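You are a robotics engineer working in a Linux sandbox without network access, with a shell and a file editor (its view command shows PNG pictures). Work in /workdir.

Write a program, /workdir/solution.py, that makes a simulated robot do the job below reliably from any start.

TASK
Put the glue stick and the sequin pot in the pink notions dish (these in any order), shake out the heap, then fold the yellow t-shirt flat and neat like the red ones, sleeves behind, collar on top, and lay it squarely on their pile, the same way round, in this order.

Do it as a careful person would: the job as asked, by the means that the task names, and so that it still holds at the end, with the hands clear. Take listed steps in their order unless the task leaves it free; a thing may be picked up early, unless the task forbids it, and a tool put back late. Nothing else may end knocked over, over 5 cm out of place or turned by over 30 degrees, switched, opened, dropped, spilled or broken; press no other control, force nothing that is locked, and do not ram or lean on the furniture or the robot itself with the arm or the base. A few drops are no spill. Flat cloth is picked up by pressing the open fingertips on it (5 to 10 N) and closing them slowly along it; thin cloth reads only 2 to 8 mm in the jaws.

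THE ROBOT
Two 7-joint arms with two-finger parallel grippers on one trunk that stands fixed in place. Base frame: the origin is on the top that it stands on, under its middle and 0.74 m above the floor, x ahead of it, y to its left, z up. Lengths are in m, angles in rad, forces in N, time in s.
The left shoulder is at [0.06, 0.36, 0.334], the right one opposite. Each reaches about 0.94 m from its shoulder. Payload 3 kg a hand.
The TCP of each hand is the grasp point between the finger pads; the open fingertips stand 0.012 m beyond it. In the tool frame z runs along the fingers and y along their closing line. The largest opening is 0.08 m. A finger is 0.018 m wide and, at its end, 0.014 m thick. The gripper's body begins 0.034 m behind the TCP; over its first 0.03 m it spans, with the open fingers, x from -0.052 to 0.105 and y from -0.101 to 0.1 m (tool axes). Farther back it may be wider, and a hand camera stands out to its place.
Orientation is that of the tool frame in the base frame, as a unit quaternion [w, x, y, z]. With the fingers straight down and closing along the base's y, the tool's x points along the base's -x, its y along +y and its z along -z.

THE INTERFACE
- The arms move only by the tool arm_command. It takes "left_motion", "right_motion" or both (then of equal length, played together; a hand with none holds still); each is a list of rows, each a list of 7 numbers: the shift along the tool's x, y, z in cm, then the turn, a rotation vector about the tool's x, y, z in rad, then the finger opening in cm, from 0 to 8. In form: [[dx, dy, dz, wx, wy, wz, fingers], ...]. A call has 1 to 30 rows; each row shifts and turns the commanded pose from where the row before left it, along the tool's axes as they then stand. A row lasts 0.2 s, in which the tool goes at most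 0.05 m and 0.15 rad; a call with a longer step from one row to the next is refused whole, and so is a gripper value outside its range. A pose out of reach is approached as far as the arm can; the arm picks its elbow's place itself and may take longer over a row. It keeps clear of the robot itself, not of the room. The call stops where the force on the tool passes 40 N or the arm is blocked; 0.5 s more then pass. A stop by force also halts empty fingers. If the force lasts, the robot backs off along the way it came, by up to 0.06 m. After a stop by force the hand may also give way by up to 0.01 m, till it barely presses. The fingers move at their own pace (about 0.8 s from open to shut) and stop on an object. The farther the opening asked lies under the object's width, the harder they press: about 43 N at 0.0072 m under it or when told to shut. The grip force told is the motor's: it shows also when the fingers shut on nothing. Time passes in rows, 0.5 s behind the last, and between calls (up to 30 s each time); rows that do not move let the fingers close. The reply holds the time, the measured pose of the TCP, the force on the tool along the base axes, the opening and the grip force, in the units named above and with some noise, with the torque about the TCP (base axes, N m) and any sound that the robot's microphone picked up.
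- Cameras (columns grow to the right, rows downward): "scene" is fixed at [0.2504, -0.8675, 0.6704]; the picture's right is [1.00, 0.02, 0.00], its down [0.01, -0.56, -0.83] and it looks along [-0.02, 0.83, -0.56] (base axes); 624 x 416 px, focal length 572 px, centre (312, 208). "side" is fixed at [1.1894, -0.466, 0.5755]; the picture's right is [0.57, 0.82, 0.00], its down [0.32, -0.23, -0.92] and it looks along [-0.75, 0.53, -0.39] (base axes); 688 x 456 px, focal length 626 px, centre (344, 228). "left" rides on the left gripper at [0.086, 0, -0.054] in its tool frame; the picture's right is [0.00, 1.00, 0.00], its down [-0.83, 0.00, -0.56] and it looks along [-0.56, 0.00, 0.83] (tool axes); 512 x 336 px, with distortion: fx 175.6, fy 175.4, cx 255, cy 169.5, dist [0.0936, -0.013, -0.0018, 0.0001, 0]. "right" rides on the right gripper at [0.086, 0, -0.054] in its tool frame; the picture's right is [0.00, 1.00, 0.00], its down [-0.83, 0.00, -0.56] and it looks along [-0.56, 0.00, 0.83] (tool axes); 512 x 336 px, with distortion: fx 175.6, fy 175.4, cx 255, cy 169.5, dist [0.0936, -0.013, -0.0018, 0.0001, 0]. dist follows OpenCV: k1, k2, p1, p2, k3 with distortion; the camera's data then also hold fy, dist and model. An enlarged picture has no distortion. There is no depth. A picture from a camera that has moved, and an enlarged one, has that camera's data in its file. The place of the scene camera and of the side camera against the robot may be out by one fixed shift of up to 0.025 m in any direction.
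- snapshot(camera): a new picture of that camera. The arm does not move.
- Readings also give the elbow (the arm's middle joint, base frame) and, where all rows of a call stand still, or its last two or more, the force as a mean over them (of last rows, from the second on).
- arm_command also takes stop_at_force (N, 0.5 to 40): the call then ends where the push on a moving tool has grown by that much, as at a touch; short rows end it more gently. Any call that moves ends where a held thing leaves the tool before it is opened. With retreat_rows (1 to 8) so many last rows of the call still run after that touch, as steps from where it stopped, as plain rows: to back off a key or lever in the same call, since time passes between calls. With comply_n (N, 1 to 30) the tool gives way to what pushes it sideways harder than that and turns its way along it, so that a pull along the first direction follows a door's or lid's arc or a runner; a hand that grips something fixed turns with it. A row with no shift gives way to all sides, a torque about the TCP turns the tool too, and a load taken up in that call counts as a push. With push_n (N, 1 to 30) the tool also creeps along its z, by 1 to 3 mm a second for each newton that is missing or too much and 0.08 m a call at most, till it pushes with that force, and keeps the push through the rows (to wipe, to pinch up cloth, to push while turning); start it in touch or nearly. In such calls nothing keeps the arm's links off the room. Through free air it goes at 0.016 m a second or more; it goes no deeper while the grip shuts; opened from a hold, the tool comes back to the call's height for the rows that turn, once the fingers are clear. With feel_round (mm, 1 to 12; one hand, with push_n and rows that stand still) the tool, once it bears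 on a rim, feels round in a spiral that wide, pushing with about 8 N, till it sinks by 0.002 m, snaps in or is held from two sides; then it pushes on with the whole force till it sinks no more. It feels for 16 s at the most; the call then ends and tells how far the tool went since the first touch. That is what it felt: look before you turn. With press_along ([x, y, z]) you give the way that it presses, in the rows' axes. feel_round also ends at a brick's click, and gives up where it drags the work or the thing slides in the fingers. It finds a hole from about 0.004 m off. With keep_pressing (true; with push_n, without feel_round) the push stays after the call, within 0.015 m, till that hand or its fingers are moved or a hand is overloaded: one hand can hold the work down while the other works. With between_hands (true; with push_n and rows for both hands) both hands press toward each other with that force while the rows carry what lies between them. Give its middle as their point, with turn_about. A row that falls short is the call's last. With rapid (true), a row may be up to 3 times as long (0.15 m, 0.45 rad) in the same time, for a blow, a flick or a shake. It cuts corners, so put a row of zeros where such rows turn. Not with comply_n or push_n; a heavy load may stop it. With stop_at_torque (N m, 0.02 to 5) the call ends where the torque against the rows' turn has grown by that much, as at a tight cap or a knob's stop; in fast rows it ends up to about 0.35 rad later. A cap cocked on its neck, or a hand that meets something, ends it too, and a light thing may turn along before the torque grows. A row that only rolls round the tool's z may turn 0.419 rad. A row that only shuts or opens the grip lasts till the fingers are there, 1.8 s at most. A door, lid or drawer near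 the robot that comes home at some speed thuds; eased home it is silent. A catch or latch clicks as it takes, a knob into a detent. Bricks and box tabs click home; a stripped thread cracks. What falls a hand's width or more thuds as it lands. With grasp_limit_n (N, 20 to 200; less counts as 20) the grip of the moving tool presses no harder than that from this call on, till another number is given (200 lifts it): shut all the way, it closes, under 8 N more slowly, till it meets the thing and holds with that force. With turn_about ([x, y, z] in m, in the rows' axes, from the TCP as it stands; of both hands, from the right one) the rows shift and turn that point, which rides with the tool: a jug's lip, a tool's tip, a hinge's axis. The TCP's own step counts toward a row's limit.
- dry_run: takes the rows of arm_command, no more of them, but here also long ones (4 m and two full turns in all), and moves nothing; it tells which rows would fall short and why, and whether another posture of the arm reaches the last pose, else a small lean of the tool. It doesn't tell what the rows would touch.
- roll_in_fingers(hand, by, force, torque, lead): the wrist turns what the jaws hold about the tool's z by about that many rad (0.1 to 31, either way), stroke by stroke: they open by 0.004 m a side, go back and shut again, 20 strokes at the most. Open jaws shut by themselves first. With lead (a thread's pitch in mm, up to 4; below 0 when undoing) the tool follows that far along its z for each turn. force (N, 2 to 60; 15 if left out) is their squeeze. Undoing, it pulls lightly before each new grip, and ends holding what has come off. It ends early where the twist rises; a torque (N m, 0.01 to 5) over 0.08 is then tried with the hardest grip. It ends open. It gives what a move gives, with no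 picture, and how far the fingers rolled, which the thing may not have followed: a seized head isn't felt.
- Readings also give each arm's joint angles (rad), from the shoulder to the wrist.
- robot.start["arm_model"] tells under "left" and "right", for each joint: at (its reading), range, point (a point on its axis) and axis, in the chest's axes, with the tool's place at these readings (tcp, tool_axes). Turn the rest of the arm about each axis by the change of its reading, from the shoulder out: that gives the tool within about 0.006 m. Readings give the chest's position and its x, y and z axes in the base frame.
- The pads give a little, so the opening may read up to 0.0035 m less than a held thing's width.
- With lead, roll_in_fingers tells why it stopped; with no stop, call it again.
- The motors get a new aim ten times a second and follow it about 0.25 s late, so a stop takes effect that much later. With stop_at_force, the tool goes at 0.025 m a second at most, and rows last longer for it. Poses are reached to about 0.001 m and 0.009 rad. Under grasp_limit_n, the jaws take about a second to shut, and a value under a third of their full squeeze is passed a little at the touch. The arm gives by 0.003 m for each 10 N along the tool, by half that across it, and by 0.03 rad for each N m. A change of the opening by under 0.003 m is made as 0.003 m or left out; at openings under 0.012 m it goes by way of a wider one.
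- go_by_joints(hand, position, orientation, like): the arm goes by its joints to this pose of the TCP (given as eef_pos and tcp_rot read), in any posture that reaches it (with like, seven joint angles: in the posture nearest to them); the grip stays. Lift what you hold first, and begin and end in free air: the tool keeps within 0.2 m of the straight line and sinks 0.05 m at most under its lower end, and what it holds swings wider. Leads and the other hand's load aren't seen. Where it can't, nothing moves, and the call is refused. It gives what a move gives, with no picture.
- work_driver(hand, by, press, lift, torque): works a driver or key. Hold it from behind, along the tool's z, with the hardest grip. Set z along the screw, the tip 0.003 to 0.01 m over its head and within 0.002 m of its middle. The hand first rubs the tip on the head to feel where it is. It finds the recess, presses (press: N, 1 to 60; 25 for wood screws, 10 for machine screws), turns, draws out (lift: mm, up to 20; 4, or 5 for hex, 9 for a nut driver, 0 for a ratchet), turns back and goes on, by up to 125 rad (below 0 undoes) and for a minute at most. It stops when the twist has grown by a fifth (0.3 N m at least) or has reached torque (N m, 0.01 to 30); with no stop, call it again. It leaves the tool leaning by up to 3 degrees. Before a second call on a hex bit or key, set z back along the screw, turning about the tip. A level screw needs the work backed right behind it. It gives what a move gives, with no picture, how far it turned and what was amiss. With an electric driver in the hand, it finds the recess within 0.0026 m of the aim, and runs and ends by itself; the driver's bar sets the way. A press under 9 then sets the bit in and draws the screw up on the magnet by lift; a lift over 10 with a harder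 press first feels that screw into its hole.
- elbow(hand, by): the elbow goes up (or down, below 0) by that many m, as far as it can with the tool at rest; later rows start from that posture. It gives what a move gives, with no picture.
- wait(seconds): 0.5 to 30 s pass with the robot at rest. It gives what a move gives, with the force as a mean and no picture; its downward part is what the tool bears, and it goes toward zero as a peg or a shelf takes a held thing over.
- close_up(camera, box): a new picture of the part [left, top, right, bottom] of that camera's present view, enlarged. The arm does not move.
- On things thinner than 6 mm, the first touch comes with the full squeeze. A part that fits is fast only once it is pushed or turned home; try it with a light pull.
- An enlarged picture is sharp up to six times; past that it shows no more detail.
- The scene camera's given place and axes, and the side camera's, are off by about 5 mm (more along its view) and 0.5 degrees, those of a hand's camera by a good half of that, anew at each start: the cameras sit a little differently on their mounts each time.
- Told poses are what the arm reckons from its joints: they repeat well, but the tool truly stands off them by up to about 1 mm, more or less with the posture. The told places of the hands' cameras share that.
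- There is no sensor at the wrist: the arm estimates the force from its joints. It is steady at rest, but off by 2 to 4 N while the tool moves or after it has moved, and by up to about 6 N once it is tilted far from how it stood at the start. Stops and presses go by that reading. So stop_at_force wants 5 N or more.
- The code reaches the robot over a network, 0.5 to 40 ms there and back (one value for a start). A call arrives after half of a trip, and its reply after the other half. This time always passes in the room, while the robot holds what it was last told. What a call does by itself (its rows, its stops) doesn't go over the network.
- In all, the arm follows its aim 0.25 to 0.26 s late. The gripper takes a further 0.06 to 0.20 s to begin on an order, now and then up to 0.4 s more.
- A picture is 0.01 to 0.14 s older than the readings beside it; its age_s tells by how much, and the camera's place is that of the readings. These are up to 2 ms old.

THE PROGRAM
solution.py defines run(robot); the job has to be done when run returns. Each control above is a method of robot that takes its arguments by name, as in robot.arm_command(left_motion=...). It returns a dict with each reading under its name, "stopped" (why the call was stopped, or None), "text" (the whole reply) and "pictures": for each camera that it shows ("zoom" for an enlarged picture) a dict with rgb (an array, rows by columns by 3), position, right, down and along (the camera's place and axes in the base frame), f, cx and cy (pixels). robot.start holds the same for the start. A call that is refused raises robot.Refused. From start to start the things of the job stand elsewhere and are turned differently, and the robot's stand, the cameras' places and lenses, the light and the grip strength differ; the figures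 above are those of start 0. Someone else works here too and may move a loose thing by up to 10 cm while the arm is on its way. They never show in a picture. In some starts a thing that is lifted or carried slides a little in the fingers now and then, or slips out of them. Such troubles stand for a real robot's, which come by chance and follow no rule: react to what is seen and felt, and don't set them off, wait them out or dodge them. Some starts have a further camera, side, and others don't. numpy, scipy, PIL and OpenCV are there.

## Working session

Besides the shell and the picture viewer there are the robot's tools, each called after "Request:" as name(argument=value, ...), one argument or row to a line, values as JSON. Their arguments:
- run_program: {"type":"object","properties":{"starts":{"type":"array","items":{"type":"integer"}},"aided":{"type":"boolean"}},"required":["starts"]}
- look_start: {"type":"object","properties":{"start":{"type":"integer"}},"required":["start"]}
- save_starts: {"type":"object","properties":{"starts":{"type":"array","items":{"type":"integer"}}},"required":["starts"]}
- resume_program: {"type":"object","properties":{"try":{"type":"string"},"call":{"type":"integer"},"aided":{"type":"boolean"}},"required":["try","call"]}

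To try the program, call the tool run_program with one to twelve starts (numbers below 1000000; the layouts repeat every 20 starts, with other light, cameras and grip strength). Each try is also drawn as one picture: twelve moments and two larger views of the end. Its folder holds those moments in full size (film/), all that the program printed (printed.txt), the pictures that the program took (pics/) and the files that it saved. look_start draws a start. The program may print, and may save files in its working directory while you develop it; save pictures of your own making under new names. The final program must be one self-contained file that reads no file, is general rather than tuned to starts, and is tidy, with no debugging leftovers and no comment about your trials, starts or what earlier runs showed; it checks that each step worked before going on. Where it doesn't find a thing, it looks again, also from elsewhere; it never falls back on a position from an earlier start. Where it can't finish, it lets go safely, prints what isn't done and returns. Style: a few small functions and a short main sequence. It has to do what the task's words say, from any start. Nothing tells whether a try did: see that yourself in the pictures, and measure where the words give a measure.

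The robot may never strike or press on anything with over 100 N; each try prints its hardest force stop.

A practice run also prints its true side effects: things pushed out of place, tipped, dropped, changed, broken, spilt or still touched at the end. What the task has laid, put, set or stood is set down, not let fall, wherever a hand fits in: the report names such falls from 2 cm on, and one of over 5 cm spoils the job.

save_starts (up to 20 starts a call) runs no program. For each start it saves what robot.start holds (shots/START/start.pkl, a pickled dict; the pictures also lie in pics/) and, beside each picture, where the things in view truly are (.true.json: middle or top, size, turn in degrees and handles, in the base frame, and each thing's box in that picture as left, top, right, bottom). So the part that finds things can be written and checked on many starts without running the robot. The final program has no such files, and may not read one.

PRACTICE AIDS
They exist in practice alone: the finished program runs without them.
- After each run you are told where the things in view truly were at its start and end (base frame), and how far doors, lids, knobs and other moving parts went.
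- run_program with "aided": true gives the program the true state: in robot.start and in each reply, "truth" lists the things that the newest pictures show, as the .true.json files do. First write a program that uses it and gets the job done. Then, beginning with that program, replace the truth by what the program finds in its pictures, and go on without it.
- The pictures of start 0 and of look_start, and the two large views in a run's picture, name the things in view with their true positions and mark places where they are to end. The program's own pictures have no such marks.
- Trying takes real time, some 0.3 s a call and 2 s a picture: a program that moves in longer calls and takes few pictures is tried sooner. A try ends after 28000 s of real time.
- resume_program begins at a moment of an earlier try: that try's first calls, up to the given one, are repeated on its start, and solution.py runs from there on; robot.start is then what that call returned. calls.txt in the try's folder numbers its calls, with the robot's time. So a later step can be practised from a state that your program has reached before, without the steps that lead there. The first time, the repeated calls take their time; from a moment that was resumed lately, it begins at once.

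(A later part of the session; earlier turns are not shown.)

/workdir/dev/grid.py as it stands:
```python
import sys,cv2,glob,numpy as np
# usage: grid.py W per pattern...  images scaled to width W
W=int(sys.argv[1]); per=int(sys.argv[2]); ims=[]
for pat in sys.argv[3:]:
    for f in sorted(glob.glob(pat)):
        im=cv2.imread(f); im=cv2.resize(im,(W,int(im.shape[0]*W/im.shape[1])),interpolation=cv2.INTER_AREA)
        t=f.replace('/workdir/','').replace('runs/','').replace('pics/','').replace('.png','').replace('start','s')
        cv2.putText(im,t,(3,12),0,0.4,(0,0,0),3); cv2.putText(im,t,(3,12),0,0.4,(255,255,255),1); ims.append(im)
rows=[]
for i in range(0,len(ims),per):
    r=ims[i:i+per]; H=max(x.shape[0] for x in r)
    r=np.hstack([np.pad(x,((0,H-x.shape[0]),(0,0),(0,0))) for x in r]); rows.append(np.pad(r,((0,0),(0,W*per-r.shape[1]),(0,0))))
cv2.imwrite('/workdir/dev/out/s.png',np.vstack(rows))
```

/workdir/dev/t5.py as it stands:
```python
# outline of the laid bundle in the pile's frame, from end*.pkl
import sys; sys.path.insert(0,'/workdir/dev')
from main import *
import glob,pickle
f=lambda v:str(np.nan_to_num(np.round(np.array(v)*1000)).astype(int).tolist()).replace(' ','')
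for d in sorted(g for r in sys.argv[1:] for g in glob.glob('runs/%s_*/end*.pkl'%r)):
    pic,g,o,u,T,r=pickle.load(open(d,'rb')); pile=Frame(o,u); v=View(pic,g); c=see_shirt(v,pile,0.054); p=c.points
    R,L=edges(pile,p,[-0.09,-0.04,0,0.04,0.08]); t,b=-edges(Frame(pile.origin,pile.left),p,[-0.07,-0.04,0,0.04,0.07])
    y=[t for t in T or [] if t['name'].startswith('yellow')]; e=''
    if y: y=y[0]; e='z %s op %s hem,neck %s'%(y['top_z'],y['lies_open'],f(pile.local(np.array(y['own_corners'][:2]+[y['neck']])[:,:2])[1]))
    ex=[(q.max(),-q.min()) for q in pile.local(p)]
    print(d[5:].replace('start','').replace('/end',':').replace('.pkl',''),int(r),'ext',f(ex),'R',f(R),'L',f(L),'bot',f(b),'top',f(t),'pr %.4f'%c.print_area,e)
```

Request:
run_program(
  starts=[180,181,182,183,184,186,187,189,190,196,197,198],
  aided=true,
)

```text
start 180: the program ran to its end; ended at 883 s after 427 calls; force stops 0; side effects: none; picture: runs/030_start180/film.png
truly, at the start (base frame, m): glue stick middle [0.455, -0.005, 0.036], turned 21.0 degrees; pink notions dish top [0.163, -0.217, 0.004], turned 44.0 degrees; sequin pot middle [0.714, 0.312, 0.015], turned 46.0 degrees; yellow t-shirt middle [0.571, 0.151, 0.032], its own corners (two of the hem, then the upper outer ends) [[0.63, 0.099, 0.001], [0.573, 0.143, 0.001], [0.606, 0.255, 0.001], [0.556, 0.058, 0.001]], the middle of its top edge [0.528, 0.226, 0.005], 21% lying open; quilting frame back left post lock middle [0.589, 1.046, 0.125], turned to -0.0 degrees (shut 0.0, open 80.0); quilting frame left rail knob middle [0.791, 0.929, 0.215], turned to 0.0 degrees (shut 0.0, open 180.0); quilting frame front left post lock middle [0.777, 0.871, 0.125], turned to -0.0 degrees (shut 0.0, open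 80.0)
truly, at the end (base frame, m): glue stick middle [0.186, -0.226, 0.04], turned -71.0 degrees; pink notions dish top [0.162, -0.216, 0.004], turned 44.0 degrees; sequin pot middle [0.146, -0.186, 0.019], turned -85.0 degrees; yellow t-shirt middle [0.257, -0.054, 0.054], its own corners (two of the hem, then the upper outer ends) [[0.18, -0.013, 0.046], [0.239, 0.023, 0.047], [0.306, 0.031, 0.056], [0.226, -0.028, 0.046]], the middle of its top edge [0.168, 0.034, 0.039], 29% lying open; folded red t-shirt middle [0.251, -0.049, 0.031], turned 44.0 degrees; folded red t-shirt middle [0.259, -0.043, 0.01], turned 42.0 degrees; notions dish middle [0.162, -0.216, 0.014], turned 44.0 degrees
truly, parts that move: quilting frame back left post lock turns from 0 (shut) to 80 (open) degrees: -0 at the start, -0 to -0 on the way, -0 at the end; quilting frame left rail knob turns from 0 (shut) to 180 (open) degrees: 0 at the start, 0 to 0 on the way, 0 at the end; quilting frame front left post lock turns from 0 (shut) to 80 (open) degrees: -0 at the start, -0 to -0 on the way, -0 at the end

start 181: the program ran to its end; ended at 841 s after 414 calls; force stops 0; side effects: none; picture: runs/030_start181/film.png
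truly, at the start (base frame, m): glue stick middle [0.534, 0.017, 0.036], turned 39.0 degrees; pink notions dish top [0.22, -0.214, 0.004], turned 43.0 degrees; sequin pot middle [0.829, 0.309, 0.015], turned 78.0 degrees; yellow t-shirt middle [0.642, 0.151, 0.032], its own corners (two of the hem, then the upper outer ends) [[0.701, 0.099, 0.001], [0.644, 0.143, 0.001], [0.676, 0.255, 0.001], [0.626, 0.058, 0.001]], the middle of its top edge [0.598, 0.226, 0.005], 21% lying open; red tape gun middle [0.475, 0.154, -0.126], turned 135.0 degrees; folded red t-shirt middle [0.334, -0.059, 0.031], turned 40.0 degrees
truly, at the end (base frame, m): glue stick middle [0.243, -0.229, 0.04], turned -62.0 degrees; pink notions dish top [0.22, -0.214, 0.004], turned 43.0 degrees; sequin pot middle [0.207, -0.184, 0.019], turned -55.0 degrees; yellow t-shirt middle [0.572, 0.231, 0.009], its own corners (two of the hem, then the upper outer ends) [[0.368, 0.312, 0.02], [0.4, 0.366, 0.018], [0.654, 0.159, 0.021], [0.632, 0.174, 0.009]], the middle of its top edge [0.74, 0.124, 0.002], 51% lying open
truly, parts that move: brown carton back bottom flap turns from 90 (shut) to 0 (open) degrees: 0 at the start, 0 to 0 on the way, 0 at the end; brown carton right bottom flap turns from 90 (shut) to 0 (open) degrees: -0 at the start, -0 to -0 on the way, -0 at the end; brown carton front bottom flap turns from 90 (shut) to 0 (open) degrees: 0 at the start, 0 to 0 on the way, 0 at the end; brown carton left bottom flap turns from 90 (shut) to 0 (open) degrees: 0 at the start, 0 to 0 on the way, 0 at the end; quilting frame front left post lock turns from 0 (shut) to 80 (open) degrees: -0 at the start, -0 to -0 on the way, -0 at the end

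start 182: the program ran to its end; ended at 1213 s after 564 calls; force stops 0; side effects: none; picture: runs/030_start182/film.png
truly, at the start (base frame, m): glue stick middle [0.525, 0.009, 0.036], turned 42.0 degrees; pink notions dish top [0.216, -0.185, 0.004], turned 39.0 degrees; sequin pot middle [0.822, 0.306, 0.015], turned 50.0 degrees; yellow t-shirt middle [0.659, 0.16, 0.032], its own corners (two of the hem, then the upper outer ends) [[0.6, 0.212, 0.001], [0.658, 0.168, 0.001], [0.625, 0.055, 0.001], [0.675, 0.253, 0.001]], the middle of its top edge [0.703, 0.085, 0.005], 21% lying open; quilting frame back left post lock middle [0.66, 1.046, 0.125], turned to -0.0 degrees (shut 0.0, open 80.0); quilting frame front left post lock middle [0.848, 0.871, 0.125], turned to -0.0 degrees (shut 0.0, open 80.0); folded red t-shirt middle [0.343, -0.041, 0.031], turned 41.0 degrees; folded red t-shirt middle [0.352, -0.034, 0.01], turned 38.0 degrees
truly, at the end (base frame, m): glue stick middle [0.241, -0.2, 0.04], turned -60.0 degrees; pink notions dish top [0.216, -0.185, 0.004], turned 39.0 degrees; sequin pot middle [0.201, -0.157, 0.019], turned -86.0 degrees; yellow t-shirt middle [0.576, 0.278, 0.009], its own corners (two of the hem, then the upper outer ends) [[0.37, 0.359, 0.019], [0.427, 0.406, 0.027], [0.671, 0.265, 0.009], [0.616, 0.214, 0.016]], the middle of its top edge [0.748, 0.173, 0.002], 51% lying open
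truly, parts that move: quilting frame back left post lock turns from 0 (shut) to 80 (open) degrees: -0 at the start, -0 to -0 on the way, -0 at the end; quilting frame front left post lock turns from 0 (shut) to 80 (open) degrees: -0 at the start, -0 to -0 on the way, -0 at the end

start 183: the program ran to its end; ended at 764 s after 398 calls; force stops 2, the hardest at 40 N; side effects: none; picture: runs/030_start183/film.png
truly, at the start (base frame, m): glue stick middle [0.649, 0.111, 0.036], turned 110.0 degrees; pink notions dish top [0.539, -0.246, 0.004], turned 100.0 degrees; sequin pot middle [0.594, 0.537, 0.015], turned 71.0 degrees; yellow t-shirt middle [0.603, 0.329, 0.032], its own corners (two of the hem, then the upper outer ends) [[0.524, 0.325, 0.001], [0.596, 0.334, 0.001], [0.652, 0.231, 0.001], [0.548, 0.406, 0.001]], the middle of its top edge [0.687, 0.307, 0.005], 21% lying open; folded red t-shirt middle [0.504, -0.045, 0.031], turned 87.0 degrees; folded red t-shirt middle [0.506, -0.033, 0.01], turned 84.0 degrees; notions dish middle [0.539, -0.246, 0.014], turned 100.0 degrees
truly, at the end (base frame, m): glue stick middle [0.565, -0.231, 0.04], turned 53.0 degrees; pink notions dish top [0.539, -0.246, 0.004], turned 100.0 degrees; sequin pot middle [0.51, -0.241, 0.019], turned -27.0 degrees; yellow t-shirt middle [0.517, -0.053, 0.056], its own corners (two of the hem, then the upper outer ends) [[0.426, -0.073, 0.052], [0.436, -0.023, 0.059], [0.494, 0.035, 0.054], [0.524, -0.104, 0.05]], the middle of its top edge [0.405, -0.061, 0.045], 27% lying open; folded red t-shirt middle [0.504, -0.045, 0.031], turned 87.0 degrees; folded red t-shirt middle [0.506, -0.033, 0.01], turned 84.0 degrees; notions dish middle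 [0.539, -0.246, 0.014], turned 100.0 degrees
truly, parts that move: quilting frame front left post lock turns from 0 (shut) to 80 (open) degrees: -0 at the start, -0 to -0 on the way, -0 at the end

start 184: the program ran to its end; ended at 1212 s after 583 calls; force stops 0; side effects: none; picture: runs/030_start184/film.png
truly, at the start (base frame, m): glue stick middle [0.514, 0.021, 0.036], turned 56.0 degrees; pink notions dish top [0.178, -0.179, 0.004], turned 47.0 degrees; sequin pot middle [0.786, 0.359, 0.015], turned 42.0 degrees; yellow t-shirt middle [0.624, 0.195, 0.032], its own corners (two of the hem, then the upper outer ends) [[0.565, 0.248, 0.001], [0.622, 0.204, 0.001], [0.589, 0.091, 0.001], [0.639, 0.288, 0.001]], the middle of its top edge [0.667, 0.121, 0.005], 21% lying open; folded red t-shirt middle [0.294, 0.001, 0.031], turned 51.0 degrees; folded red t-shirt middle [0.296, 0.005, 0.01], turned 49.0 degrees
truly, at the end (base frame, m): glue stick middle [0.205, -0.191, 0.04], turned -40.0 degrees; pink notions dish top [0.178, -0.179, 0.004], turned 47.0 degrees; sequin pot middle [0.163, -0.153, 0.019], turned -116.0 degrees; yellow t-shirt middle [0.295, -0.015, 0.055], its own corners (two of the hem, then the upper outer ends) [[0.208, 0.004, 0.059], [0.27, 0.062, 0.05], [0.302, 0.065, 0.051], [0.23, -0.053, 0.051]], the middle of its top edge [0.195, 0.055, 0.042], 30% lying open; folded red t-shirt middle [0.295, -0.001, 0.031], turned 51.0 degrees; folded red t-shirt middle [0.296, 0.004, 0.01], turned 49.0 degrees; notions dish middle [0.178, -0.179, 0.014], turned 47.0 degrees
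truly, parts that move: quilting frame front left post lock turns from 0 (shut) to 80 (open) degrees: -0 at the start, -0 to -0 on the way, -0 at the end

start 186: the program ran to its end; ended at 901 s after 428 calls; force stops 1, the hardest at 40 N; side effects: none; picture: runs/030_start186/film.png
truly, at the start (base frame, m): glue stick middle [0.486, 0.183, 0.036], turned 73.0 degrees; pink notions dish top [0.381, -0.191, 0.004], turned 86.0 degrees; sequin pot middle [0.444, 0.574, 0.015], turned 102.0 degrees; yellow t-shirt middle [0.447, 0.361, 0.032], its own corners (two of the hem, then the upper outer ends) [[0.526, 0.366, 0.001], [0.454, 0.356, 0.001], [0.397, 0.459, 0.001], [0.502, 0.284, 0.001]], the middle of its top edge [0.363, 0.383, 0.005], 21% lying open; folded red t-shirt middle [0.392, 0.014, 0.031], turned 90.0 degrees; folded red t-shirt middle [0.393, 0.023, 0.01], turned 88.0 degrees; notions dish middle [0.381, -0.191, 0.014], turned 86.0 degrees
truly, at the end (base frame, m): glue stick middle [0.407, -0.185, 0.04], turned 2.0 degrees; pink notions dish top [0.381, -0.191, 0.004], turned 86.0 degrees; sequin pot middle [0.352, -0.184, 0.019], turned -20.0 degrees; yellow t-shirt middle [0.39, 0.428, 0.019], its own corners (two of the hem, then the upper outer ends) [[0.337, 0.228, 0.007], [0.372, 0.302, 0.052], [0.382, 0.649, 0.007], [0.425, 0.355, 0.001]], the middle of its top edge [0.43, 0.503, 0.003], 28% lying open
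truly, parts that move: brown carton back bottom flap turns from 90 (shut) to 0 (open) degrees: 0 at the start, 0 to 0 on the way, 0 at the end; brown carton left bottom flap turns from 90 (shut) to 0 (open) degrees: 0 at the start, 0 to 0 on the way, 0 at the end

start 187: the program ran to its end; ended at 1048 s after 528 calls; force stops 0; side effects: none; picture: runs/030_start187/film.png
truly, at the start (base frame, m): glue stick middle [0.525, 0.003, 0.036], turned 35.0 degrees; pink notions dish top [0.22, -0.215, 0.004], turned 47.0 degrees; sequin pot middle [0.801, 0.304, 0.015], turned 34.0 degrees; yellow t-shirt middle [0.642, 0.151, 0.032], its own corners (two of the hem, then the upper outer ends) [[0.701, 0.099, 0.001], [0.644, 0.143, 0.001], [0.676, 0.256, 0.001], [0.626, 0.058, 0.001]], the middle of its top edge [0.598, 0.226, 0.005], 21% lying open; quilting frame back left post lock middle [0.659, 1.046, 0.125], turned to -0.0 degrees (shut 0.0, open 80.0); quilting frame front left post lock middle [0.848, 0.871, 0.125], turned to -0.0 degrees (shut 0.0, open 80.0); folded red t-shirt middle [0.346, -0.065, 0.031], turned 57.0 degrees; folded red t-shirt middle [0.346, -0.062, 0.01], turned 55.0 degrees
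truly, at the end (base frame, m): glue stick middle [0.245, -0.225, 0.04], turned -61.0 degrees; pink notions dish top [0.219, -0.215, 0.004], turned 47.0 degrees; sequin pot middle [0.207, -0.185, 0.019], turned -93.0 degrees; yellow t-shirt middle [0.346, -0.075, 0.056], its own corners (two of the hem, then the upper outer ends) [[0.275, -0.04, 0.051], [0.294, -0.031, 0.053], [0.356, -0.011, 0.052], [0.325, -0.076, 0.054]], the middle of its top edge [0.246, -0.011, 0.041], 26% lying open; folded red t-shirt middle [0.346, -0.065, 0.031], turned 57.0 degrees; folded red t-shirt middle [0.346, -0.062, 0.01], turned 55.0 degrees; notions dish middle [0.219, -0.215, 0.014], turned 47.0 degrees
truly, parts that move: quilting frame back left post lock turns from 0 (shut) to 80 (open) degrees: -0 at the start, -0 to -0 on the way, -0 at the end; quilting frame front left post lock turns from 0 (shut) to 80 (open) degrees: -0 at the start, -0 to -0 on the way, -0 at the end

start 189: the program ran to its end; ended at 806 s after 408 calls; force stops 0; side effects: none; picture: runs/030_start189/film.png
truly, at the start (base frame, m): glue stick middle [0.545, -0.005, 0.036], turned 57.0 degrees; pink notions dish top [0.214, -0.211, 0.004], turned 57.0 degrees; sequin pot middle [0.818, 0.323, 0.015], turned 41.0 degrees; yellow t-shirt middle [0.642, 0.151, 0.032], its own corners (two of the hem, then the upper outer ends) [[0.701, 0.099, 0.001], [0.644, 0.143, 0.001], [0.676, 0.255, 0.001], [0.626, 0.058, 0.001]], the middle of its top edge [0.598, 0.226, 0.005], 21% lying open; folded red t-shirt middle [0.326, -0.032, 0.031], turned 40.0 degrees; folded red t-shirt middle [0.336, -0.025, 0.01], turned 37.0 degrees; address label middle [0.442, -0.06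, -0.08], turned 45.0 degrees; notions dish middle [0.214, -0.211, 0.014], turned 57.0 degrees
truly, at the end (base frame, m): glue stick middle [0.242, -0.22, 0.04], turned -29.0 degrees; pink notions dish top [0.214, -0.211, 0.004], turned 57.0 degrees; sequin pot middle [0.198, -0.181, 0.019], turned -79.0 degrees; yellow t-shirt middle [0.334, -0.041, 0.056], its own corners (two of the hem, then the upper outer ends) [[0.264, 0.01, 0.05], [0.294, 0.003, 0.049], [0.349, 0.021, 0.059], [0.3, -0.044, 0.051]], the middle of its top edge [0.269, 0.055, 0.043], 27% lying open; folded red t-shirt middle [0.326, -0.032, 0.031], turned 40.0 degrees; folded red t-shirt middle [0.336, -0.025, 0.01], turned 37.0 degrees; notions dish middle [0.214, -0.211, 0.014], turned 57.0 degrees
truly, parts that move: brown carton back wall turns from 90 (shut) to 0 (open) degrees: 178 at the start, 178 to 178 on the way, 178 at the end; brown carton back bottom flap turns from 90 (shut) to 0 (open) degrees: 0 at the start, 0 to 0 on the way, 0 at the end; brown carton right bottom flap turns from 90 (shut) to 0 (open) degrees: -0 at the start, -0 to -0 on the way, -0 at the end; brown carton left wall turns from 90 (shut) to 0 (open) degrees: 2 at the start, 2 to 2 on the way, 2 at the end; brown carton front bottom flap turns from 90 (shut) to 0 (open) degrees: 0 at the start, 0 to 0 on the way, 0 at the end; brown carton left bottom flap turns from 90 (shut) to 0 (open) degrees: 0 at the start, 0 to 0 on the way, 0 at the end; quilting frame front left post lock turns from 0 (shut) to 80 (open) degrees: -0 at the start, -0 to -0 on the way, -0 at the end; quilting frame back left post lock turns from 0 (shut) to 80 (open) degrees: -0 at the start, -0 to -0 on the way, -0 at the end

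start 190: the program ran to its end; ended at 1182 s after 578 calls; force stops 0; side effects: none; picture: runs/030_start190/film.png
truly, at the start (base frame, m): glue stick middle [0.494, -0.034, 0.036], turned 38.0 degrees; pink notions dish top [0.183, -0.249, 0.004], turned 49.0 degrees; sequin pot middle [0.793, 0.271, 0.015], turned 68.0 degrees; yellow t-shirt middle [0.624, 0.125, 0.032], its own corners (two of the hem, then the upper outer ends) [[0.565, 0.177, 0.001], [0.622, 0.133, 0.001], [0.589, 0.02, 0.001], [0.639, 0.218, 0.001]], the middle of its top edge [0.667, 0.05, 0.005], 21% lying open
truly, at the end (base frame, m): glue stick middle [0.202, -0.256, 0.04], turned -50.0 degrees; pink notions dish top [0.181, -0.247, 0.004], turned 50.0 degrees; sequin pot middle [0.162, -0.218, 0.019], turned -55.0 degrees; yellow t-shirt middle [0.311, -0.089, 0.055], its own corners (two of the hem, then the upper outer ends) [[0.252, -0.053, 0.049], [0.303, -0.055, 0.046], [0.22, -0.073, 0.044], [0.291, -0.046, 0.058]], the middle of its top edge [0.21, -0.03, 0.018], 30% lying open; folded red t-shirt middle [0.313, -0.1, 0.031], turned 53.0 degrees; folded red t-shirt middle [0.314, -0.096, 0.01], turned 50.0 degrees; notions dish middle [0.181, -0.247, 0.014], turned 50.0 degrees
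truly, parts that move: quilting frame front left post lock turns from 0 (shut) to 80 (open) degrees: -0 at the start, -0 to -0 on the way, -0 at the end

start 196: the program ran to its end; ended at 695 s after 356 calls; force stops 0; side effects: none; picture: runs/030_start196/film.png
truly, at the start (base frame, m): glue stick middle [0.549, 0.0, 0.036], turned 28.0 degrees; pink notions dish top [0.212, -0.212, 0.004], turned 45.0 degrees; sequin pot middle [0.809, 0.336, 0.015], turned 55.0 degrees; yellow t-shirt middle [0.659, 0.16, 0.032], its own corners (two of the hem, then the upper outer ends) [[0.6, 0.212, 0.001], [0.658, 0.168, 0.001], [0.625, 0.055, 0.001], [0.675, 0.253, 0.001]], the middle of its top edge [0.703, 0.085, 0.005], 21% lying open; quilting frame back left post lock middle [0.66, 1.046, 0.125], turned to -0.0 degrees (shut 0.0, open 80.0); quilting frame left rail knob middle [0.861, 0.929, 0.215], turned to 0.0 degrees (shut 0.0, open 180.0); quilting frame front left post lock middle [0.848, 0.871, 0.125], turned to -0.0 degrees (shut 0.0, open 80.0); folded red t-shirt middle [0.333, -0.074, 0.031], turned 48.0 degrees; folded red t-shirt middle [0.338, -0.068, 0.01], turned 45.0 degrees
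truly, at the end (base frame, m): glue stick middle [0.238, -0.221, 0.04], turned -71.0 degrees; pink notions dish top [0.212, -0.212, 0.004], turned 45.0 degrees; sequin pot middle [0.196, -0.181, 0.019], turned -83.0 degrees; yellow t-shirt middle [0.338, -0.079, 0.054], its own corners (two of the hem, then the upper outer ends) [[0.269, -0.055, 0.052], [0.329, -0.035, 0.048], [0.349, 0.021, 0.043], [0.289, -0.072, 0.06]], the middle of its top edge [0.251, 0.009, 0.039], 30% lying open; folded red t-shirt middle [0.333, -0.074, 0.031], turned 48.0 degrees; folded red t-shirt middle [0.338, -0.068, 0.01], turned 45.0 degrees; notions dish middle [0.212, -0.212, 0.014], turned 45.0 degrees
truly, parts that move: quilting frame back left post lock turns from 0 (shut) to 80 (open) degrees: -0 at the start, -0 to -0 on the way, -0 at the end; quilting frame left rail knob turns from 0 (shut) to 180 (open) degrees: 0 at the start, 0 to 0 on the way, 0 at the end; quilting frame front left post lock turns from 0 (shut) to 80 (open) degrees: -0 at the start, -0 to -0 on the way, -0 at the end

start 197: the program ran to its end; ended at 760 s after 399 calls; force stops 0; side effects: none; picture: runs/030_start197/film.png
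truly, at the start (base frame, m): glue stick middle [0.445, 0.002, 0.036], turned 30.0 degrees; pink notions dish top [0.138, -0.207, 0.004], turned 41.0 degrees; sequin pot middle [0.728, 0.305, 0.015], turned 63.0 degrees; yellow t-shirt middle [0.571, 0.151, 0.032], its own corners (two of the hem, then the upper outer ends) [[0.63, 0.099, 0.001], [0.573, 0.143, 0.001], [0.606, 0.256, 0.001], [0.556, 0.058, 0.001]], the middle of its top edge [0.528, 0.226, 0.005], 21% lying open
truly, at the end (base frame, m): glue stick middle [0.161, -0.222, 0.04], turned -66.0 degrees; pink notions dish top [0.138, -0.207, 0.004], turned 41.0 degrees; sequin pot middle [0.126, -0.179, 0.019], turned -71.0 degrees; yellow t-shirt middle [0.264, -0.061, 0.057], its own corners (two of the hem, then the upper outer ends) [[0.198, -0.029, 0.056], [0.228, -0.014, 0.057], [0.251, 0.001, 0.054], [0.231, -0.045, 0.047]], the middle of its top edge [0.171, 0.016, 0.043], 27% lying open; folded red t-shirt middle [0.26, -0.052, 0.031], turned 46.0 degrees; folded red t-shirt middle [0.267, -0.046, 0.01], turned 43.0 degrees; notions dish middle [0.138, -0.207, 0.014], turned 41.0 degrees
truly, parts that move: quilting frame front left post lock turns from 0 (shut) to 80 (open) degrees: -0 at the start, -0 to -0 on the way, -0 at the end

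start 198: the program ran to its end; ended at 979 s after 502 calls; force stops 6, the hardest at 42 N; side effects: none; picture: runs/030_start198/film.png
truly, at the start (base frame, m): glue stick middle [0.463, 0.183, 0.036], turned 95.0 degrees; pink notions dish top [0.38, -0.194, 0.004], turned 89.0 degrees; sequin pot middle [0.436, 0.607, 0.015], turned 99.0 degrees; yellow t-shirt middle [0.447, 0.361, 0.032], its own corners (two of the hem, then the upper outer ends) [[0.526, 0.365, 0.001], [0.454, 0.356, 0.001], [0.398, 0.459, 0.001], [0.502, 0.284, 0.001]], the middle of its top edge [0.363, 0.383, 0.005], 21% lying open; folded red t-shirt middle [0.379, 0.003, 0.031], turned 79.0 degrees; folded red t-shirt middle [0.382, 0.016, 0.01], turned 77.0 degrees; notions dish middle [0.38, -0.194, 0.014], turned 89.0 degrees
truly, at the end (base frame, m): glue stick middle [0.407, -0.189, 0.04], turned 27.0 degrees; pink notions dish top [0.38, -0.194, 0.004], turned 89.0 degrees; sequin pot middle [0.351, -0.185, 0.019], turned -14.0 degrees; yellow t-shirt middle [0.382, 0.001, 0.056], its own corners (two of the hem, then the upper outer ends) [[0.296, -0.023, 0.056], [0.329, 0.039, 0.052], [0.307, -0.008, 0.046], [0.372, 0.025, 0.066]], the middle of its top edge [0.269, 0.036, 0.04], 29% lying open; folded red t-shirt middle [0.379, 0.003, 0.031], turned 79.0 degrees; folded red t-shirt middle [0.382, 0.016, 0.01], turned 77.0 degrees; notions dish middle [0.38, -0.194, 0.014], turned 89.0 degrees
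truly, parts that move: quilting frame front left post lock turns from 0 (shut) to 80 (open) degrees: -0 at the start, -0 to -0 on the way, -0 at the end
```

```bash
cd /workdir && python3 dev/t5.py 030 | sed 's/ hem,neck/ hn/; s/^030_//' && python3 dev/grid.py 250 6 'runs/030_start*/end?_a.png'; grep -H "Not done" runs/030*/log.txt | cut -c6-200; cat > dev/t11.py <<'EOF'
import sys,glob,re
for d in sorted(glob.glob('runs/%s_*'%sys.argv[1])):
    out=''
    for l in open(d+'/log.txt'):
        if l.startswith('> hang_by_one'): out+='1'
        elif l.startswith('> hang_by_two'): out+='H' if '0.420' in l else '2'
        elif l.startswith(('< hang_by_one False','< hang_by_two False')): out+='x'
        elif l.startswith('> fold_over'): out+='f'
        elif l.startswith('< fold_over False'): out+='x'
        elif l.startswith('> draw_nearer'): out+='d'
        elif l.startswith('< is_strip False'): out+='[nostrip]'
        elif l.startswith('< take_by_shoulders None'): out+='[noshoulder]'
        elif l.startswith('> lay_on_pile'): out+='L'
        elif l.startswith('< lay_on_pile False'): out+='x'
        elif l.startswith('< lies_neatly'): out+='+ ' if 'True' in l else '- '
        elif 'passed its limit' in l: out+='!'
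        elif 'out of reach' in l and l.startswith('  !'): out+='~'
        elif 'left the tool' in l: out+='(drop)'
        elif l.startswith('Not done'): out+=' NOT DONE'
    print(d[5:],out)
EOF
python3 dev/t11.py 030
```

```text
180:1 1 ext [[106,98],[128,109]] R [-70,-83,-88,-96,-79] L [105,105,103,97,94] bot [-98,-107,-104,-107,-105] top [123,128,115,126,112] pr 0.0057 z 0.086 op 0.29 hn [67,56,120]
180:2 1 ext [[105,100],[127,112]] R [-72,-86,-89,-99,-86] L [104,104,102,98,95] bot [-102,-110,-111,-107,-105] top [124,119,113,127,116] pr 0.0055 z 0.08 op 0.3 hn [70,57,120]
180:3 1 ext [[94,100],[123,115]] R [-85,-89,-99,-93,-80] L [92,92,93,92,94] bot [-113,-114,-113,-113,-112] top [120,123,113,116,109] pr 0.0056 z 0.076 op 0.29 hn [75,60,117]
181:1 1 ext [[107,93],[117,109]] R [-89,-92,-93,-92,-86] L [106,107,102,96,93] bot [-106,-107,-108,-105,-101] top [111,115,98,112,105] pr 0.0000 z 0.091 op 0.28 hn [72,65,99]
181:2 1 ext [[106,94],[116,111]] R [-89,-93,-94,-94,-89] L [106,106,101,98,94] bot [-109,-110,-111,-109,-106] top [111,114,102,113,109] pr 0.0064 z 0.074 op 0.29 hn [73,66,104]
182:1 1 ext [[92,92],[116,116]] R [-82,-85,-86,-86,-91] L [92,91,92,90,90] bot [-113,-115,-116,-115,-114] top [105,105,103,113,94] pr 0.0060 z 0.081 op 0.27 hn [72,55,108]
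182:2 1 ext [[93,94],[116,118]] R [-81,-87,-86,-88,-93] L [92,92,92,92,93] bot [-115,-117,-117,-117,-114] top [105,113,107,114,92] pr 0.0058 z 0.08 op 0.28 hn [73,56,112]
183:1 0 ext [[95,92],[92,112]] R [-91,-88,-86,-87,-92] L [90,91,92,94,92] bot [-108,-7,-7,1,-112] top [92,84,79,82,85] pr 0.0000 z 0.092 op 0.25 hn [77,78,72]
183:2 1 ext [[95,92],[105,113]] R [-88,-87,-85,-88,-91] L [92,91,93,95,93] bot [-111,-8,-8,0,-113] top [90,103,99,99,93] pr 0.0000 z 0.083 op 0.26 hn [77,78,102]
183:3 1 ext [[107,89],[111,114]] R [-77,-81,-87,-87,-83] L [107,102,99,96,95] bot [-112,-114,3,3,6] top [95,101,98,104,111] pr 0.0000 z 0.081 op 0.27 hn [80,72,101]
184:1 1 ext [[106,90],[128,119]] R [-68,-82,-87,-83,-90] L [106,102,100,98,94] bot [-90,-113,-118,-117,-115] top [108,122,117,127,120] pr 0.0064 z 0.089 op 0.29 hn [54,80,118]
184:2 1 ext [[101,93],[125,119]] R [-70,-85,-89,-89,-92] L [100,99,99,97,95] bot [-91,-114,-118,-118,-118] top [109,124,115,123,119] pr 0.0062 z 0.087 op 0.29 hn [54,80,117]
184:3 1 ext [[106,87],[125,118]] R [-85,-86,-86,-82,-84] L [106,104,101,104,96] bot [-117,-118,-118,-118,-117] top [113,120,113,109,116] pr 0.0062 z 0.081 op 0.3 hn [69,58,112]
187:1 1 ext [[108,86],[130,108]] R [-71,-73,-74,-79,-85] L [107,102,103,106,103] bot [-102,-107,-106,-108,-107] top [113,121,116,120,130] pr 0.0062 z 0.087 op 0.29 hn [64,48,115]
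187:2 1 ext [[105,91],[132,111]] R [-71,-74,-76,-82,-90] L [103,100,101,104,100] bot [-105,-107,-111,-110,-107] top [115,126,120,112,124] pr 0.0062 z 0.081 op 0.29 hn [66,49,113]
187:3 1 ext [[94,80],[123,114]] R [-77,-75,-76,-78,-78] L [92,89,90,92,92] bot [-110,-112,-113,-113,-111] top [115,123,112,111,115] pr 0.0063 z 0.082 op 0.26 hn [69,58,109]
189:1 1 ext [[102,96],[119,107]] R [-75,-83,-93,-96,-87] L [102,99,96,94,93] bot [-101,-107,-106,-107,-105] top [110,118,110,110,111] pr 0.0058 z 0.084 op 0.28 hn [77,71,109]
189:2 1 ext [[101,98],[119,113]] R [-76,-84,-94,-98,-90] L [101,98,94,92,90] bot [-102,-110,-113,-111,-109] top [108,117,108,115,108] pr 0.0058 z 0.077 op 0.29 hn [78,69,109]
189:3 1 ext [[98,100],[120,118]] R [-77,-74,-76,-86,-98] L [97,96,91,87,85] bot [-112,-114,-117,-115,-112] top [106,103,104,120,104] pr 0.0062 z 0.088 op 0.27 hn [72,47,103]
190:1 1 ext [[114,93],[123,115]] R [-87,-90,-92,-93,-82] L [100,103,107,112,113] bot [-111,-113,-113,-114,-115] top [118,119,116,114,116] pr 0.0065 z 0.075 op 0.32 hn [52,55,111]
190:2 1 ext [[112,95],[124,116]] R [-88,-93,-94,-95,-84] L [96,100,104,109,111] bot [-111,-113,-116,-114,-114] top [117,120,117,115,115] pr 0.0064 z 0.074 op 0.32 hn [53,56,114]
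190:3 0 ext [[100,106],[139,105]] R [-104,-103,-99,-92,-91] L [76,80,86,92,97] bot [-93,-98,-102,-104,-102] top [139,133,114,123,117] pr 0.0064 z 0.082 op 0.3 hn [73,31,120]
196:1 1 ext [[105,93],[116,117]] R [-86,-91,-90,-85,-89] L [101,104,102,98,92] bot [-116,-116,-115,-111,-109] top [114,110,103,116,109] pr 0.0058 z 0.083 op 0.3 hn [62,31,108]
196:2 1 ext [[104,98],[118,117]] R [-85,-91,-90,-86,-96] L [101,104,102,101,96] bot [-115,-117,-117,-114,-110] top [106,115,112,118,109] pr 0.0059 z 0.081 op 0.3 hn [62,31,119]
197:1 0 ext [[106,102],[129,115]] R [-70,-77,-83,-102,-89] L [105,102,102,103,104] bot [-111,-115,-113,-112,-112] top [115,118,125,114,125] pr 0.0063 z 0.081 op 0.3 hn [55,41,118]
197:2 0 ext [[106,102],[132,114]] R [-70,-76,-85,-102,-91] L [105,102,102,104,104] bot [-107,-113,-114,-112,-113] top [114,124,126,112,124] pr 0.0061 z 0.076 op 0.31 hn [57,43,118]
197:3 1 ext [[101,90],[124,116]] R [-81,-78,-77,-82,-90] L [91,99,95,89,91] bot [-113,-115,-115,-111,-108] top [96,112,109,113,123] pr 0.0061 z 0.085 op 0.27 hn [60,49,111]
198:1 1 ext [[108,101],[120,106]] R [-96,-96,-95,-94,-97] L [108,100,100,98,99] bot [-101,-104,-106,-103,-101] top [114,117,110,117,101] pr 0.0064 z 0.079 op 0.29 hn [80,73,108]
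198:2 1 ext [[104,101],[122,109]] R [-95,-97,-97,-95,-100] L [104,99,100,100,103] bot [-104,-107,-108,-106,-103] top [112,119,111,119,102] pr 0.0063 z 0.075 op 0.3 hn [81,74,109]
198:3 1 ext [[95,97],[125,113]] R [-89,-93,-94,-95,-93] L [92,94,94,94,94] bot [-109,-110,-113,-109,-107] top [124,115,114,123,105] pr 0.0060 z 0.08 op 0.29 hn [73,52,110]
030_start181/log.txt:Not done: t-shirt shaken out, folded and on the pile (the t-shirt does not lie neatly folded on the pile)
030_start182/log.txt:Not done: t-shirt shaken out, folded and on the pile (the t-shirt does not lie neatly folded on the pile)
030_start186/log.txt:Not done: t-shirt shaken out, folded and on the pile (the t-shirt could not be spread flat)
030_start196/log.txt:Not done: t-shirt shaken out, folded and on the pile (the t-shirt does not lie neatly folded on the pile)
030_start180 122HffffL+ + 122212122HHffffL+ 
030_start181 122HffffL+ + 122212122HHffff[nostrip] NOT DONE
030_start182 12122HxHx122H122HffffL+ + 1222(drop)x12H122HHfffff[nostrip] NOT DONE
030_start183 121!22Hf!fffL- + 112122HffffL+ 
030_start184 (drop)12122HffffL+ + 12122222121222222HHffffL+ 
030_start186 11212122H~HxHx1!212122H~122HHxHx122H1 NOT DONE
030_start187 122HffffL+ + 12212121212122HHHfxffffL+ 
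030_start189 122HffffL+ + 1122H122HHffffL+ 
030_start190 12122HHffffL+ + 121212122HHHHH12122HffffL~- 
030_start196 12122HHffff[nostrip]1222HffffL+ +  NOT DONE
030_start197 122HffffL- - 1222122HHffffL+ 
030_start198 122Hf!ff!fL+ + 11212122~x2~x12122H!fff!!f!fL~~+ 
```

View /workdir/dev/out/s.png

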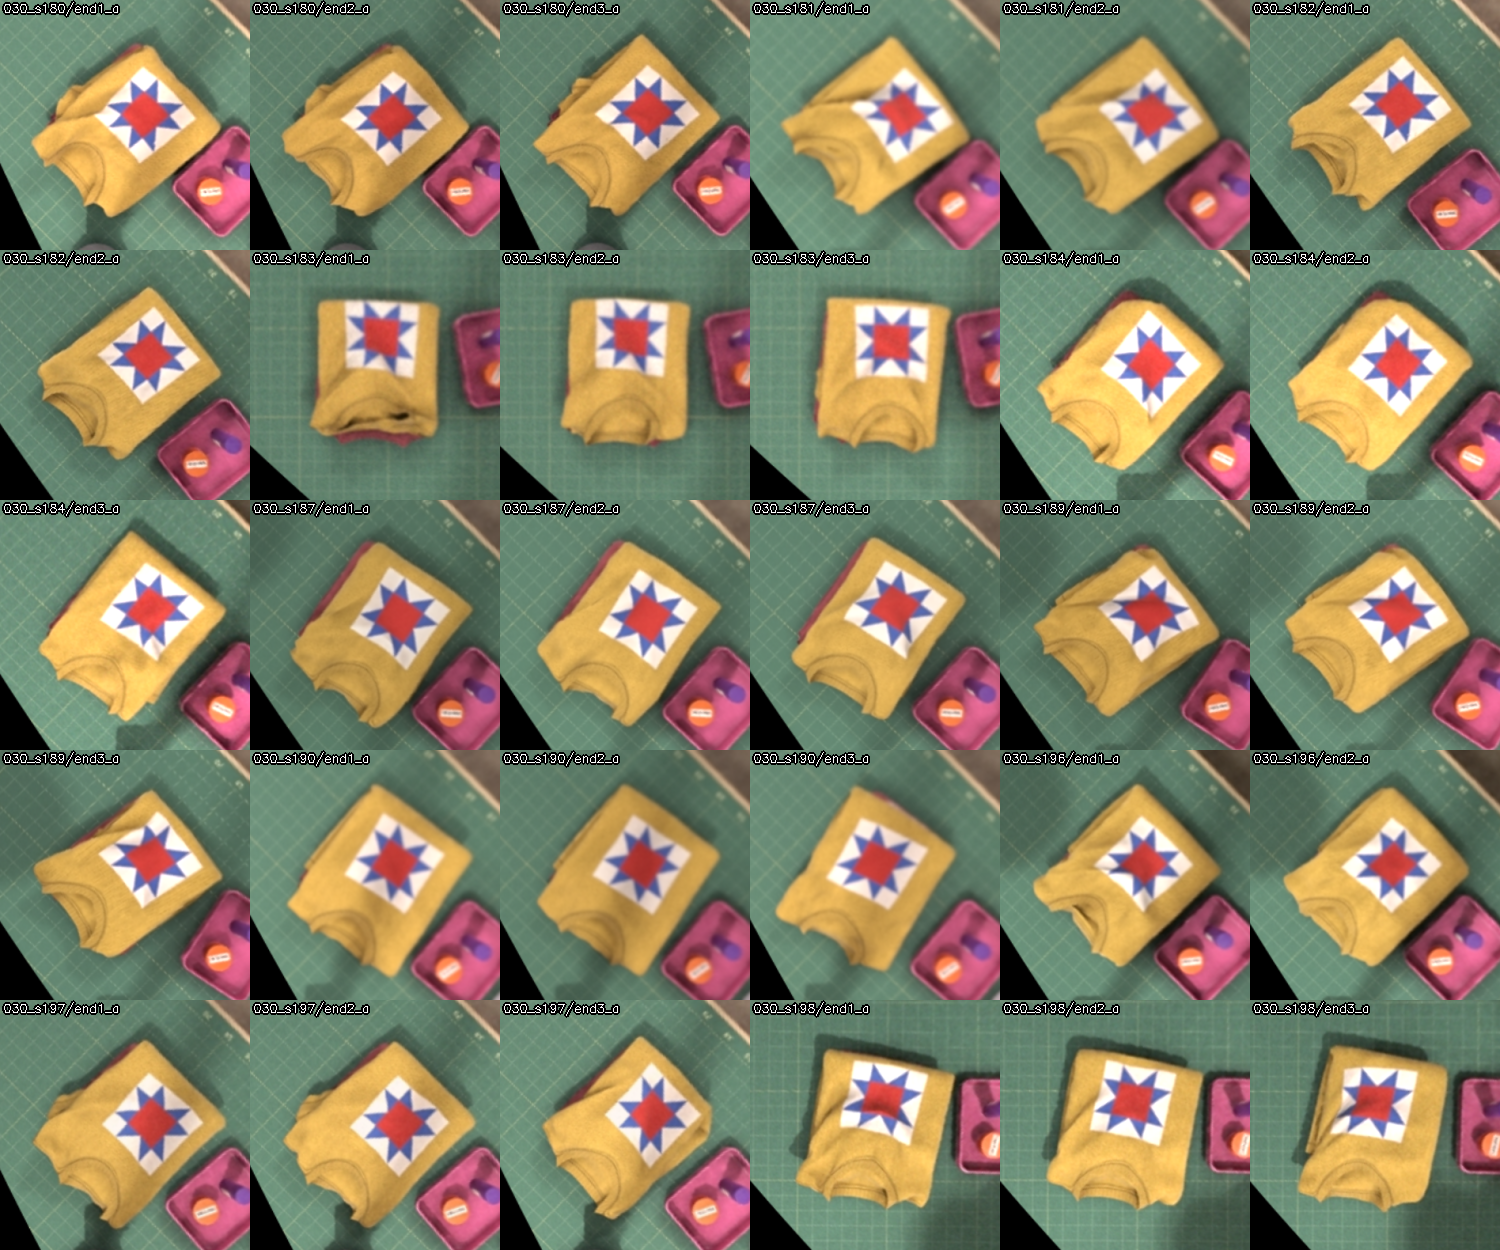

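```bash
cd /workdir && python3 dev/grid.py 200 8 'runs/030_start186/top_0[7-9].png' 'runs/030_start186/top_[1-3]?.png'; grep -n "choose_site\|find_mat" runs/030_start186/log.txt | cut -c1-200; awk '/0.420 3/{c++} c>=1 && c<=3' runs/030_start186/log.txt | head -62 | sed 's/, /,/g' | cut -c1-190
```

```text
7:< find_mat [[0.613, -0.496], [0.612, 0.798], [0.146, 0.803], [-0.199, -0.092], [-0.192, -0.5]]
56:< choose_site F(0.225,0.335,0)
> hang_by_two at #174 ( {[0.534,0.513] [0.548,0.241]} 0.420 3)
   #175 n21 t344 l [0.535,0.516,0.018] g29.8 F[0,-1,-2] q[-0.3,0.5,-0.0,2.4,0.0,0.3,-1.8] r [0.55,0.24,0.017] g30.4 F[1,0,0] q[0.7,1.2,0.3,1.0,-0.3,1.0,-0.6]
   #176 n1 t345 l [0.534,0.516,0.016] g29.8 F[0,-1,-1] q[-0.3,0.5,-0.0,2.4,0.0,0.3,-1.8] r [0.55,0.24,0.015] g30.4 F[2,0,1] q[0.7,1.2,0.3,1.0,-0.3,1.0,-0.6]
   #177 n1 t346 l [0.534,0.516,0.015] g29.8 F[0,-1,-1] q[-0.3,0.5,-0.0,2.4,0.0,0.3,-1.8] r [0.55,0.24,0.015] g30.4 F[2,0,2] q[0.7,1.2,0.3,1.0,-0.3,1.0,-0.6]
  pressed l lean 0.00 dz -2.4 F -1 r lean 0.00 dz -2.4 F 2
   #178 n1 t351 l [0.534,0.516,0.015] g2.8 F[0,0,0] q[-0.3,0.5,-0.0,2.4,0.0,0.3,-1.8] r [0.55,0.241,0.015] g2.6 F[1,0,3] q[0.7,1.2,0.3,1.0,-0.3,1.0,-0.6]
  pinch True [2.8,2.6]
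   #179 n12 t354 l [0.444,0.494,0.519] g2.8 F[1,-1,-1] q[-0.3,-0.5,-0.0,2.1,-0.0,1.5,-1.9] r [0.443,0.215,0.518] g2.6 F[1,0,0] q[0.8,0.5,0.4,0.9,-0.2,1.6,-0.5]
   #180 n27 t360 l [0.24,0.472,0.022] g2.8 F[2,-2,4] q[-0.4,0.2,-0.1,2.9,0.1,0.5,-2.2] r [0.24,0.199,0.019] g2.6 F[1,-2,0] q[0.9,0.7,0.3,2.0,-0.4,0.5,-0.1]
   #181 n1 t363 l [0.24,0.472,0.025] g24.0 F[-1,0,8] q[-0.4,0.2,-0.1,2.9,0.1,0.5,-2.2] r [0.24,0.199,0.019] g24.6 F[1,-1,0] q[0.9,0.7,0.3,2.0,-0.4,0.5,-0.1]
   #182 n3 t366 l [0.214,0.473,0.11] g24.6 F[0,-2,-1] q[1.5,0.8,-1.7,3.0,0.9,1.2,-2.8] r [0.215,0.199,0.109] g24.6 F[1,1,-1] q[0.9,0.5,0.4,2.1,-0.3,0.6,-0.1]
< hang_by_two True
   #183 n18 t367 r [0.222,0.166,0.172] g80.0 F[2,0,1] q[0.7,0.3,0.6,2.2,-0.2,0.7,-0.1]
  ! #183 right hand out of reach,approached as far as the arm can: row 3 (row 3: the arm would meet the other arm; short by 0.012 m and 0.017 rad)
   #184 n0 t370 r [0.36,-0.5,0.42] g80.0 F[2,-1,0] q[-0.4,-0.7,-0.0,2.5,0.0,1.4,-0.7]
   #185 n14 t373 l [0.411,0.337,0.47] g80.0 F[0,-1,-1] q[1.5,1.3,-2.3,2.0,0.7,2.2,-1.0]
   #186 n0 t378 l [0.41,0.337,0.47] g80.0 F[0,-2,-2] q[0.1,-0.4,-0.0,2.1,-0.0,1.8,0.0]
look 13 at #187 print 0.0000
< find_hem F(0.222,0.326,5)
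< lies_flat False
> hang_by_two at #187 ( {[0.221,0.461] [0.228,0.192]} 0.420 3)
< hang_by_two False
   #188 n2 t379 l [0.41,0.337,0.47] g80.0 F[0,-2,-2] q[0.1,-0.4,-0.0,2.1,-0.0,1.8,0.0]
look 14 at #189 print 0.0000
< find_hem F(0.222,0.326,5)
< lies_flat False
> hang_by_two at #189 ( {[0.22,0.461] [0.228,0.192]} 0.420 3)
< hang_by_two False
   #190 n2 t380 l [0.41,0.338,0.471] g80.0 F[1,-2,-1] q[0.1,-0.4,-0.0,2.1,-0.0,1.8,0.0]
look 15 at #191 print 0.0000
< find_hem F(0.221,0.327,5)
< lies_flat False
> hang_by_one at #191 ( [0.252,0.215] [0.667,0.745])
   #192 n13 t383 l [0.249,0.217,0.02] g40.0 F[0,-1,-1] q[0.3,0.2,0.2,2.9,0.5,0.4,0.1]
   #193 n1 t384 l [0.248,0.217,0.018] g40.0 F[0,-2,0] q[0.3,0.2,0.2,2.9,0.5,0.4,0.1]
   #194 n1 t385 l [0.248,0.216,0.017] g39.8 F[0,-1,2] q[0.3,0.2,0.3,2.9,0.5,0.4,0.1]
   #195 n1 t385 l [0.248,0.216,0.017] g39.8 F[1,-1,4] q[0.3,0.2,0.3,2.9,0.5,0.4,0.1]
   #196 n1 t386 l [0.248,0.217,0.017] g39.8 F[0,2,15] q[0.3,0.2,0.3,2.9,0.6,0.4,0.1]
  pressed l lean 0.42 dz -3.1 F 15
   #197 n1 t387 l [0.249,0.216,0.017] g16.4 F[2,-2,13] q[0.3,0.2,0.3,2.9,0.6,0.4,0.1]
  ! #197 stopped in row 1 (left hand): the force on the tool passed its limit at 40 N (the readings are from after the stop); the commanded pose is now the measured one
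  pinch True [16.4]
   #198 n14 t390 l [0.446,0.335,0.579] g3.6 F[0,0,-3] q[0.2,-0.5,-0.1,1.9,-0.1,1.7,-0.5]
   #199 n10 t393 l [0.446,0.334,0.599] g3.6 F[1,-1,-1] q[0.2,-0.5,-0.1,1.8,-0.0,1.8,-0.5]
   #200 n22 t398 l [0.426,0.625,0.023] g3.6 F[0,-1,0] q[-0.3,0.4,-0.3,2.5,0.5,0.2,-1.6]
   #201 n1 t399 l [0.426,0.626,0.022] g49.6 F[0,-2,-1] q[-0.3,0.4,-0.3,2.5,0.5,0.2,-1.7]
   #202 n3 t400 l [0.425,0.626,0.112] g49.6 F[1,-1,-3] q[-0.1,0.2,-0.5,2.6,0.2,0.4,-1.4]
< hang_by_one True
   #203 n11 t403 l [0.41,0.338,0.47] g79.6 F[0,0,-2] q[0.1,-0.4,0.0,2.1,-0.0,1.8,-0.0]
look 16 at #204 print 0.0000
< find_hem None
> hang_by_two at #204 ( {[0.413,0.604] [0.413,0.215]} 0.330 4)
   #205 n20 t408 l [0.412,0.601,0.018] g39.6 F[1,1,-1] q[-0.1,0.4,-0.3,2.5,0.7,0.2,-2.7] r [0.414,0.215,0.018] g39.8 F[1,-2,2] q[0.6,0.9,0.5,1.6,-0.6,0.7,-0.2]
   #206 n1 t408 l [0.412,0.602,0.017] g39.6 F[1,0,1] q[-0.1,0.4,-0.3,2.5,0.7,0.2,-2.7] r [0.414,0.215,0.017] g39.8 F[1,-3,6] q[0.6,0.9,0.5,1.6,-0.6,0.7,-0.2]
   #207 n1 t409 l [0.412,0.602,0.016] g39.6 F[0,-1,5] q[-0.1,0.5,-0.3,2.5,0.7,0.2,-2.7] r [0.414,0.215,0.017] g39.8 F[1,-2,6] q[0.6,0.9,0.5,1.6,-0.6,0.7,-0.2]
   #208 n1 t410 l [0.412,0.602,0.016] g39.2 F[-2,-1,8] q[-0.1,0.5,-0.3,2.5,0.7,0.2,-2.7] r [0.414,0.215,0.017] g39.8 F[1,-2,6] q[0.6,0.9,0.5,1.6,-0.6,0.7,-0.2]
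  pressed l lean 0.00 dz -1.4 F 8 r lean 0.00 dz -0.6 F 6
   #209 n1 t411 l [0.414,0.602,0.016] g4.8 F[3,0,8] q[-0.1,0.5,-0.3,2.5,0.7,0.2,-2.7] r [0.414,0.215,0.017] g3.0 F[2,-1,6] q[0.6,0.9,0.5,1.6,-0.6,0.7,-0.2]
  pinch True [4.8,3.0]
   #210 n10 t414 l [0.444,0.542,0.427] g4.8 F[-1,-1,-3] q[0.2,-0.5,-0.5,2.3,-0.2,1.3,-1.8] r [0.446,0.172,0.428] g2.8 F[1,-1,-2] q[0.4,0.4,0.8,1.4,-0.3,1.5,-0.5]
   #211 n2 t417 l [0.446,0.597,0.429] g4.8 F[0,-5,-2] q[0.2,-0.4,-0.6,2.2,-0.2,1.3,-1.9] r [0.445,0.115,0.429] g2.8 F[3,4,1] q[0.2,0.2,0.8,1.6,-0.1,1.4,-0.6]
  ! #211 stopped in row 2 (right hand): the force on the tool changed by as much as was asked; the commanded pose now lies on the row's line,as far along as the tool got
```

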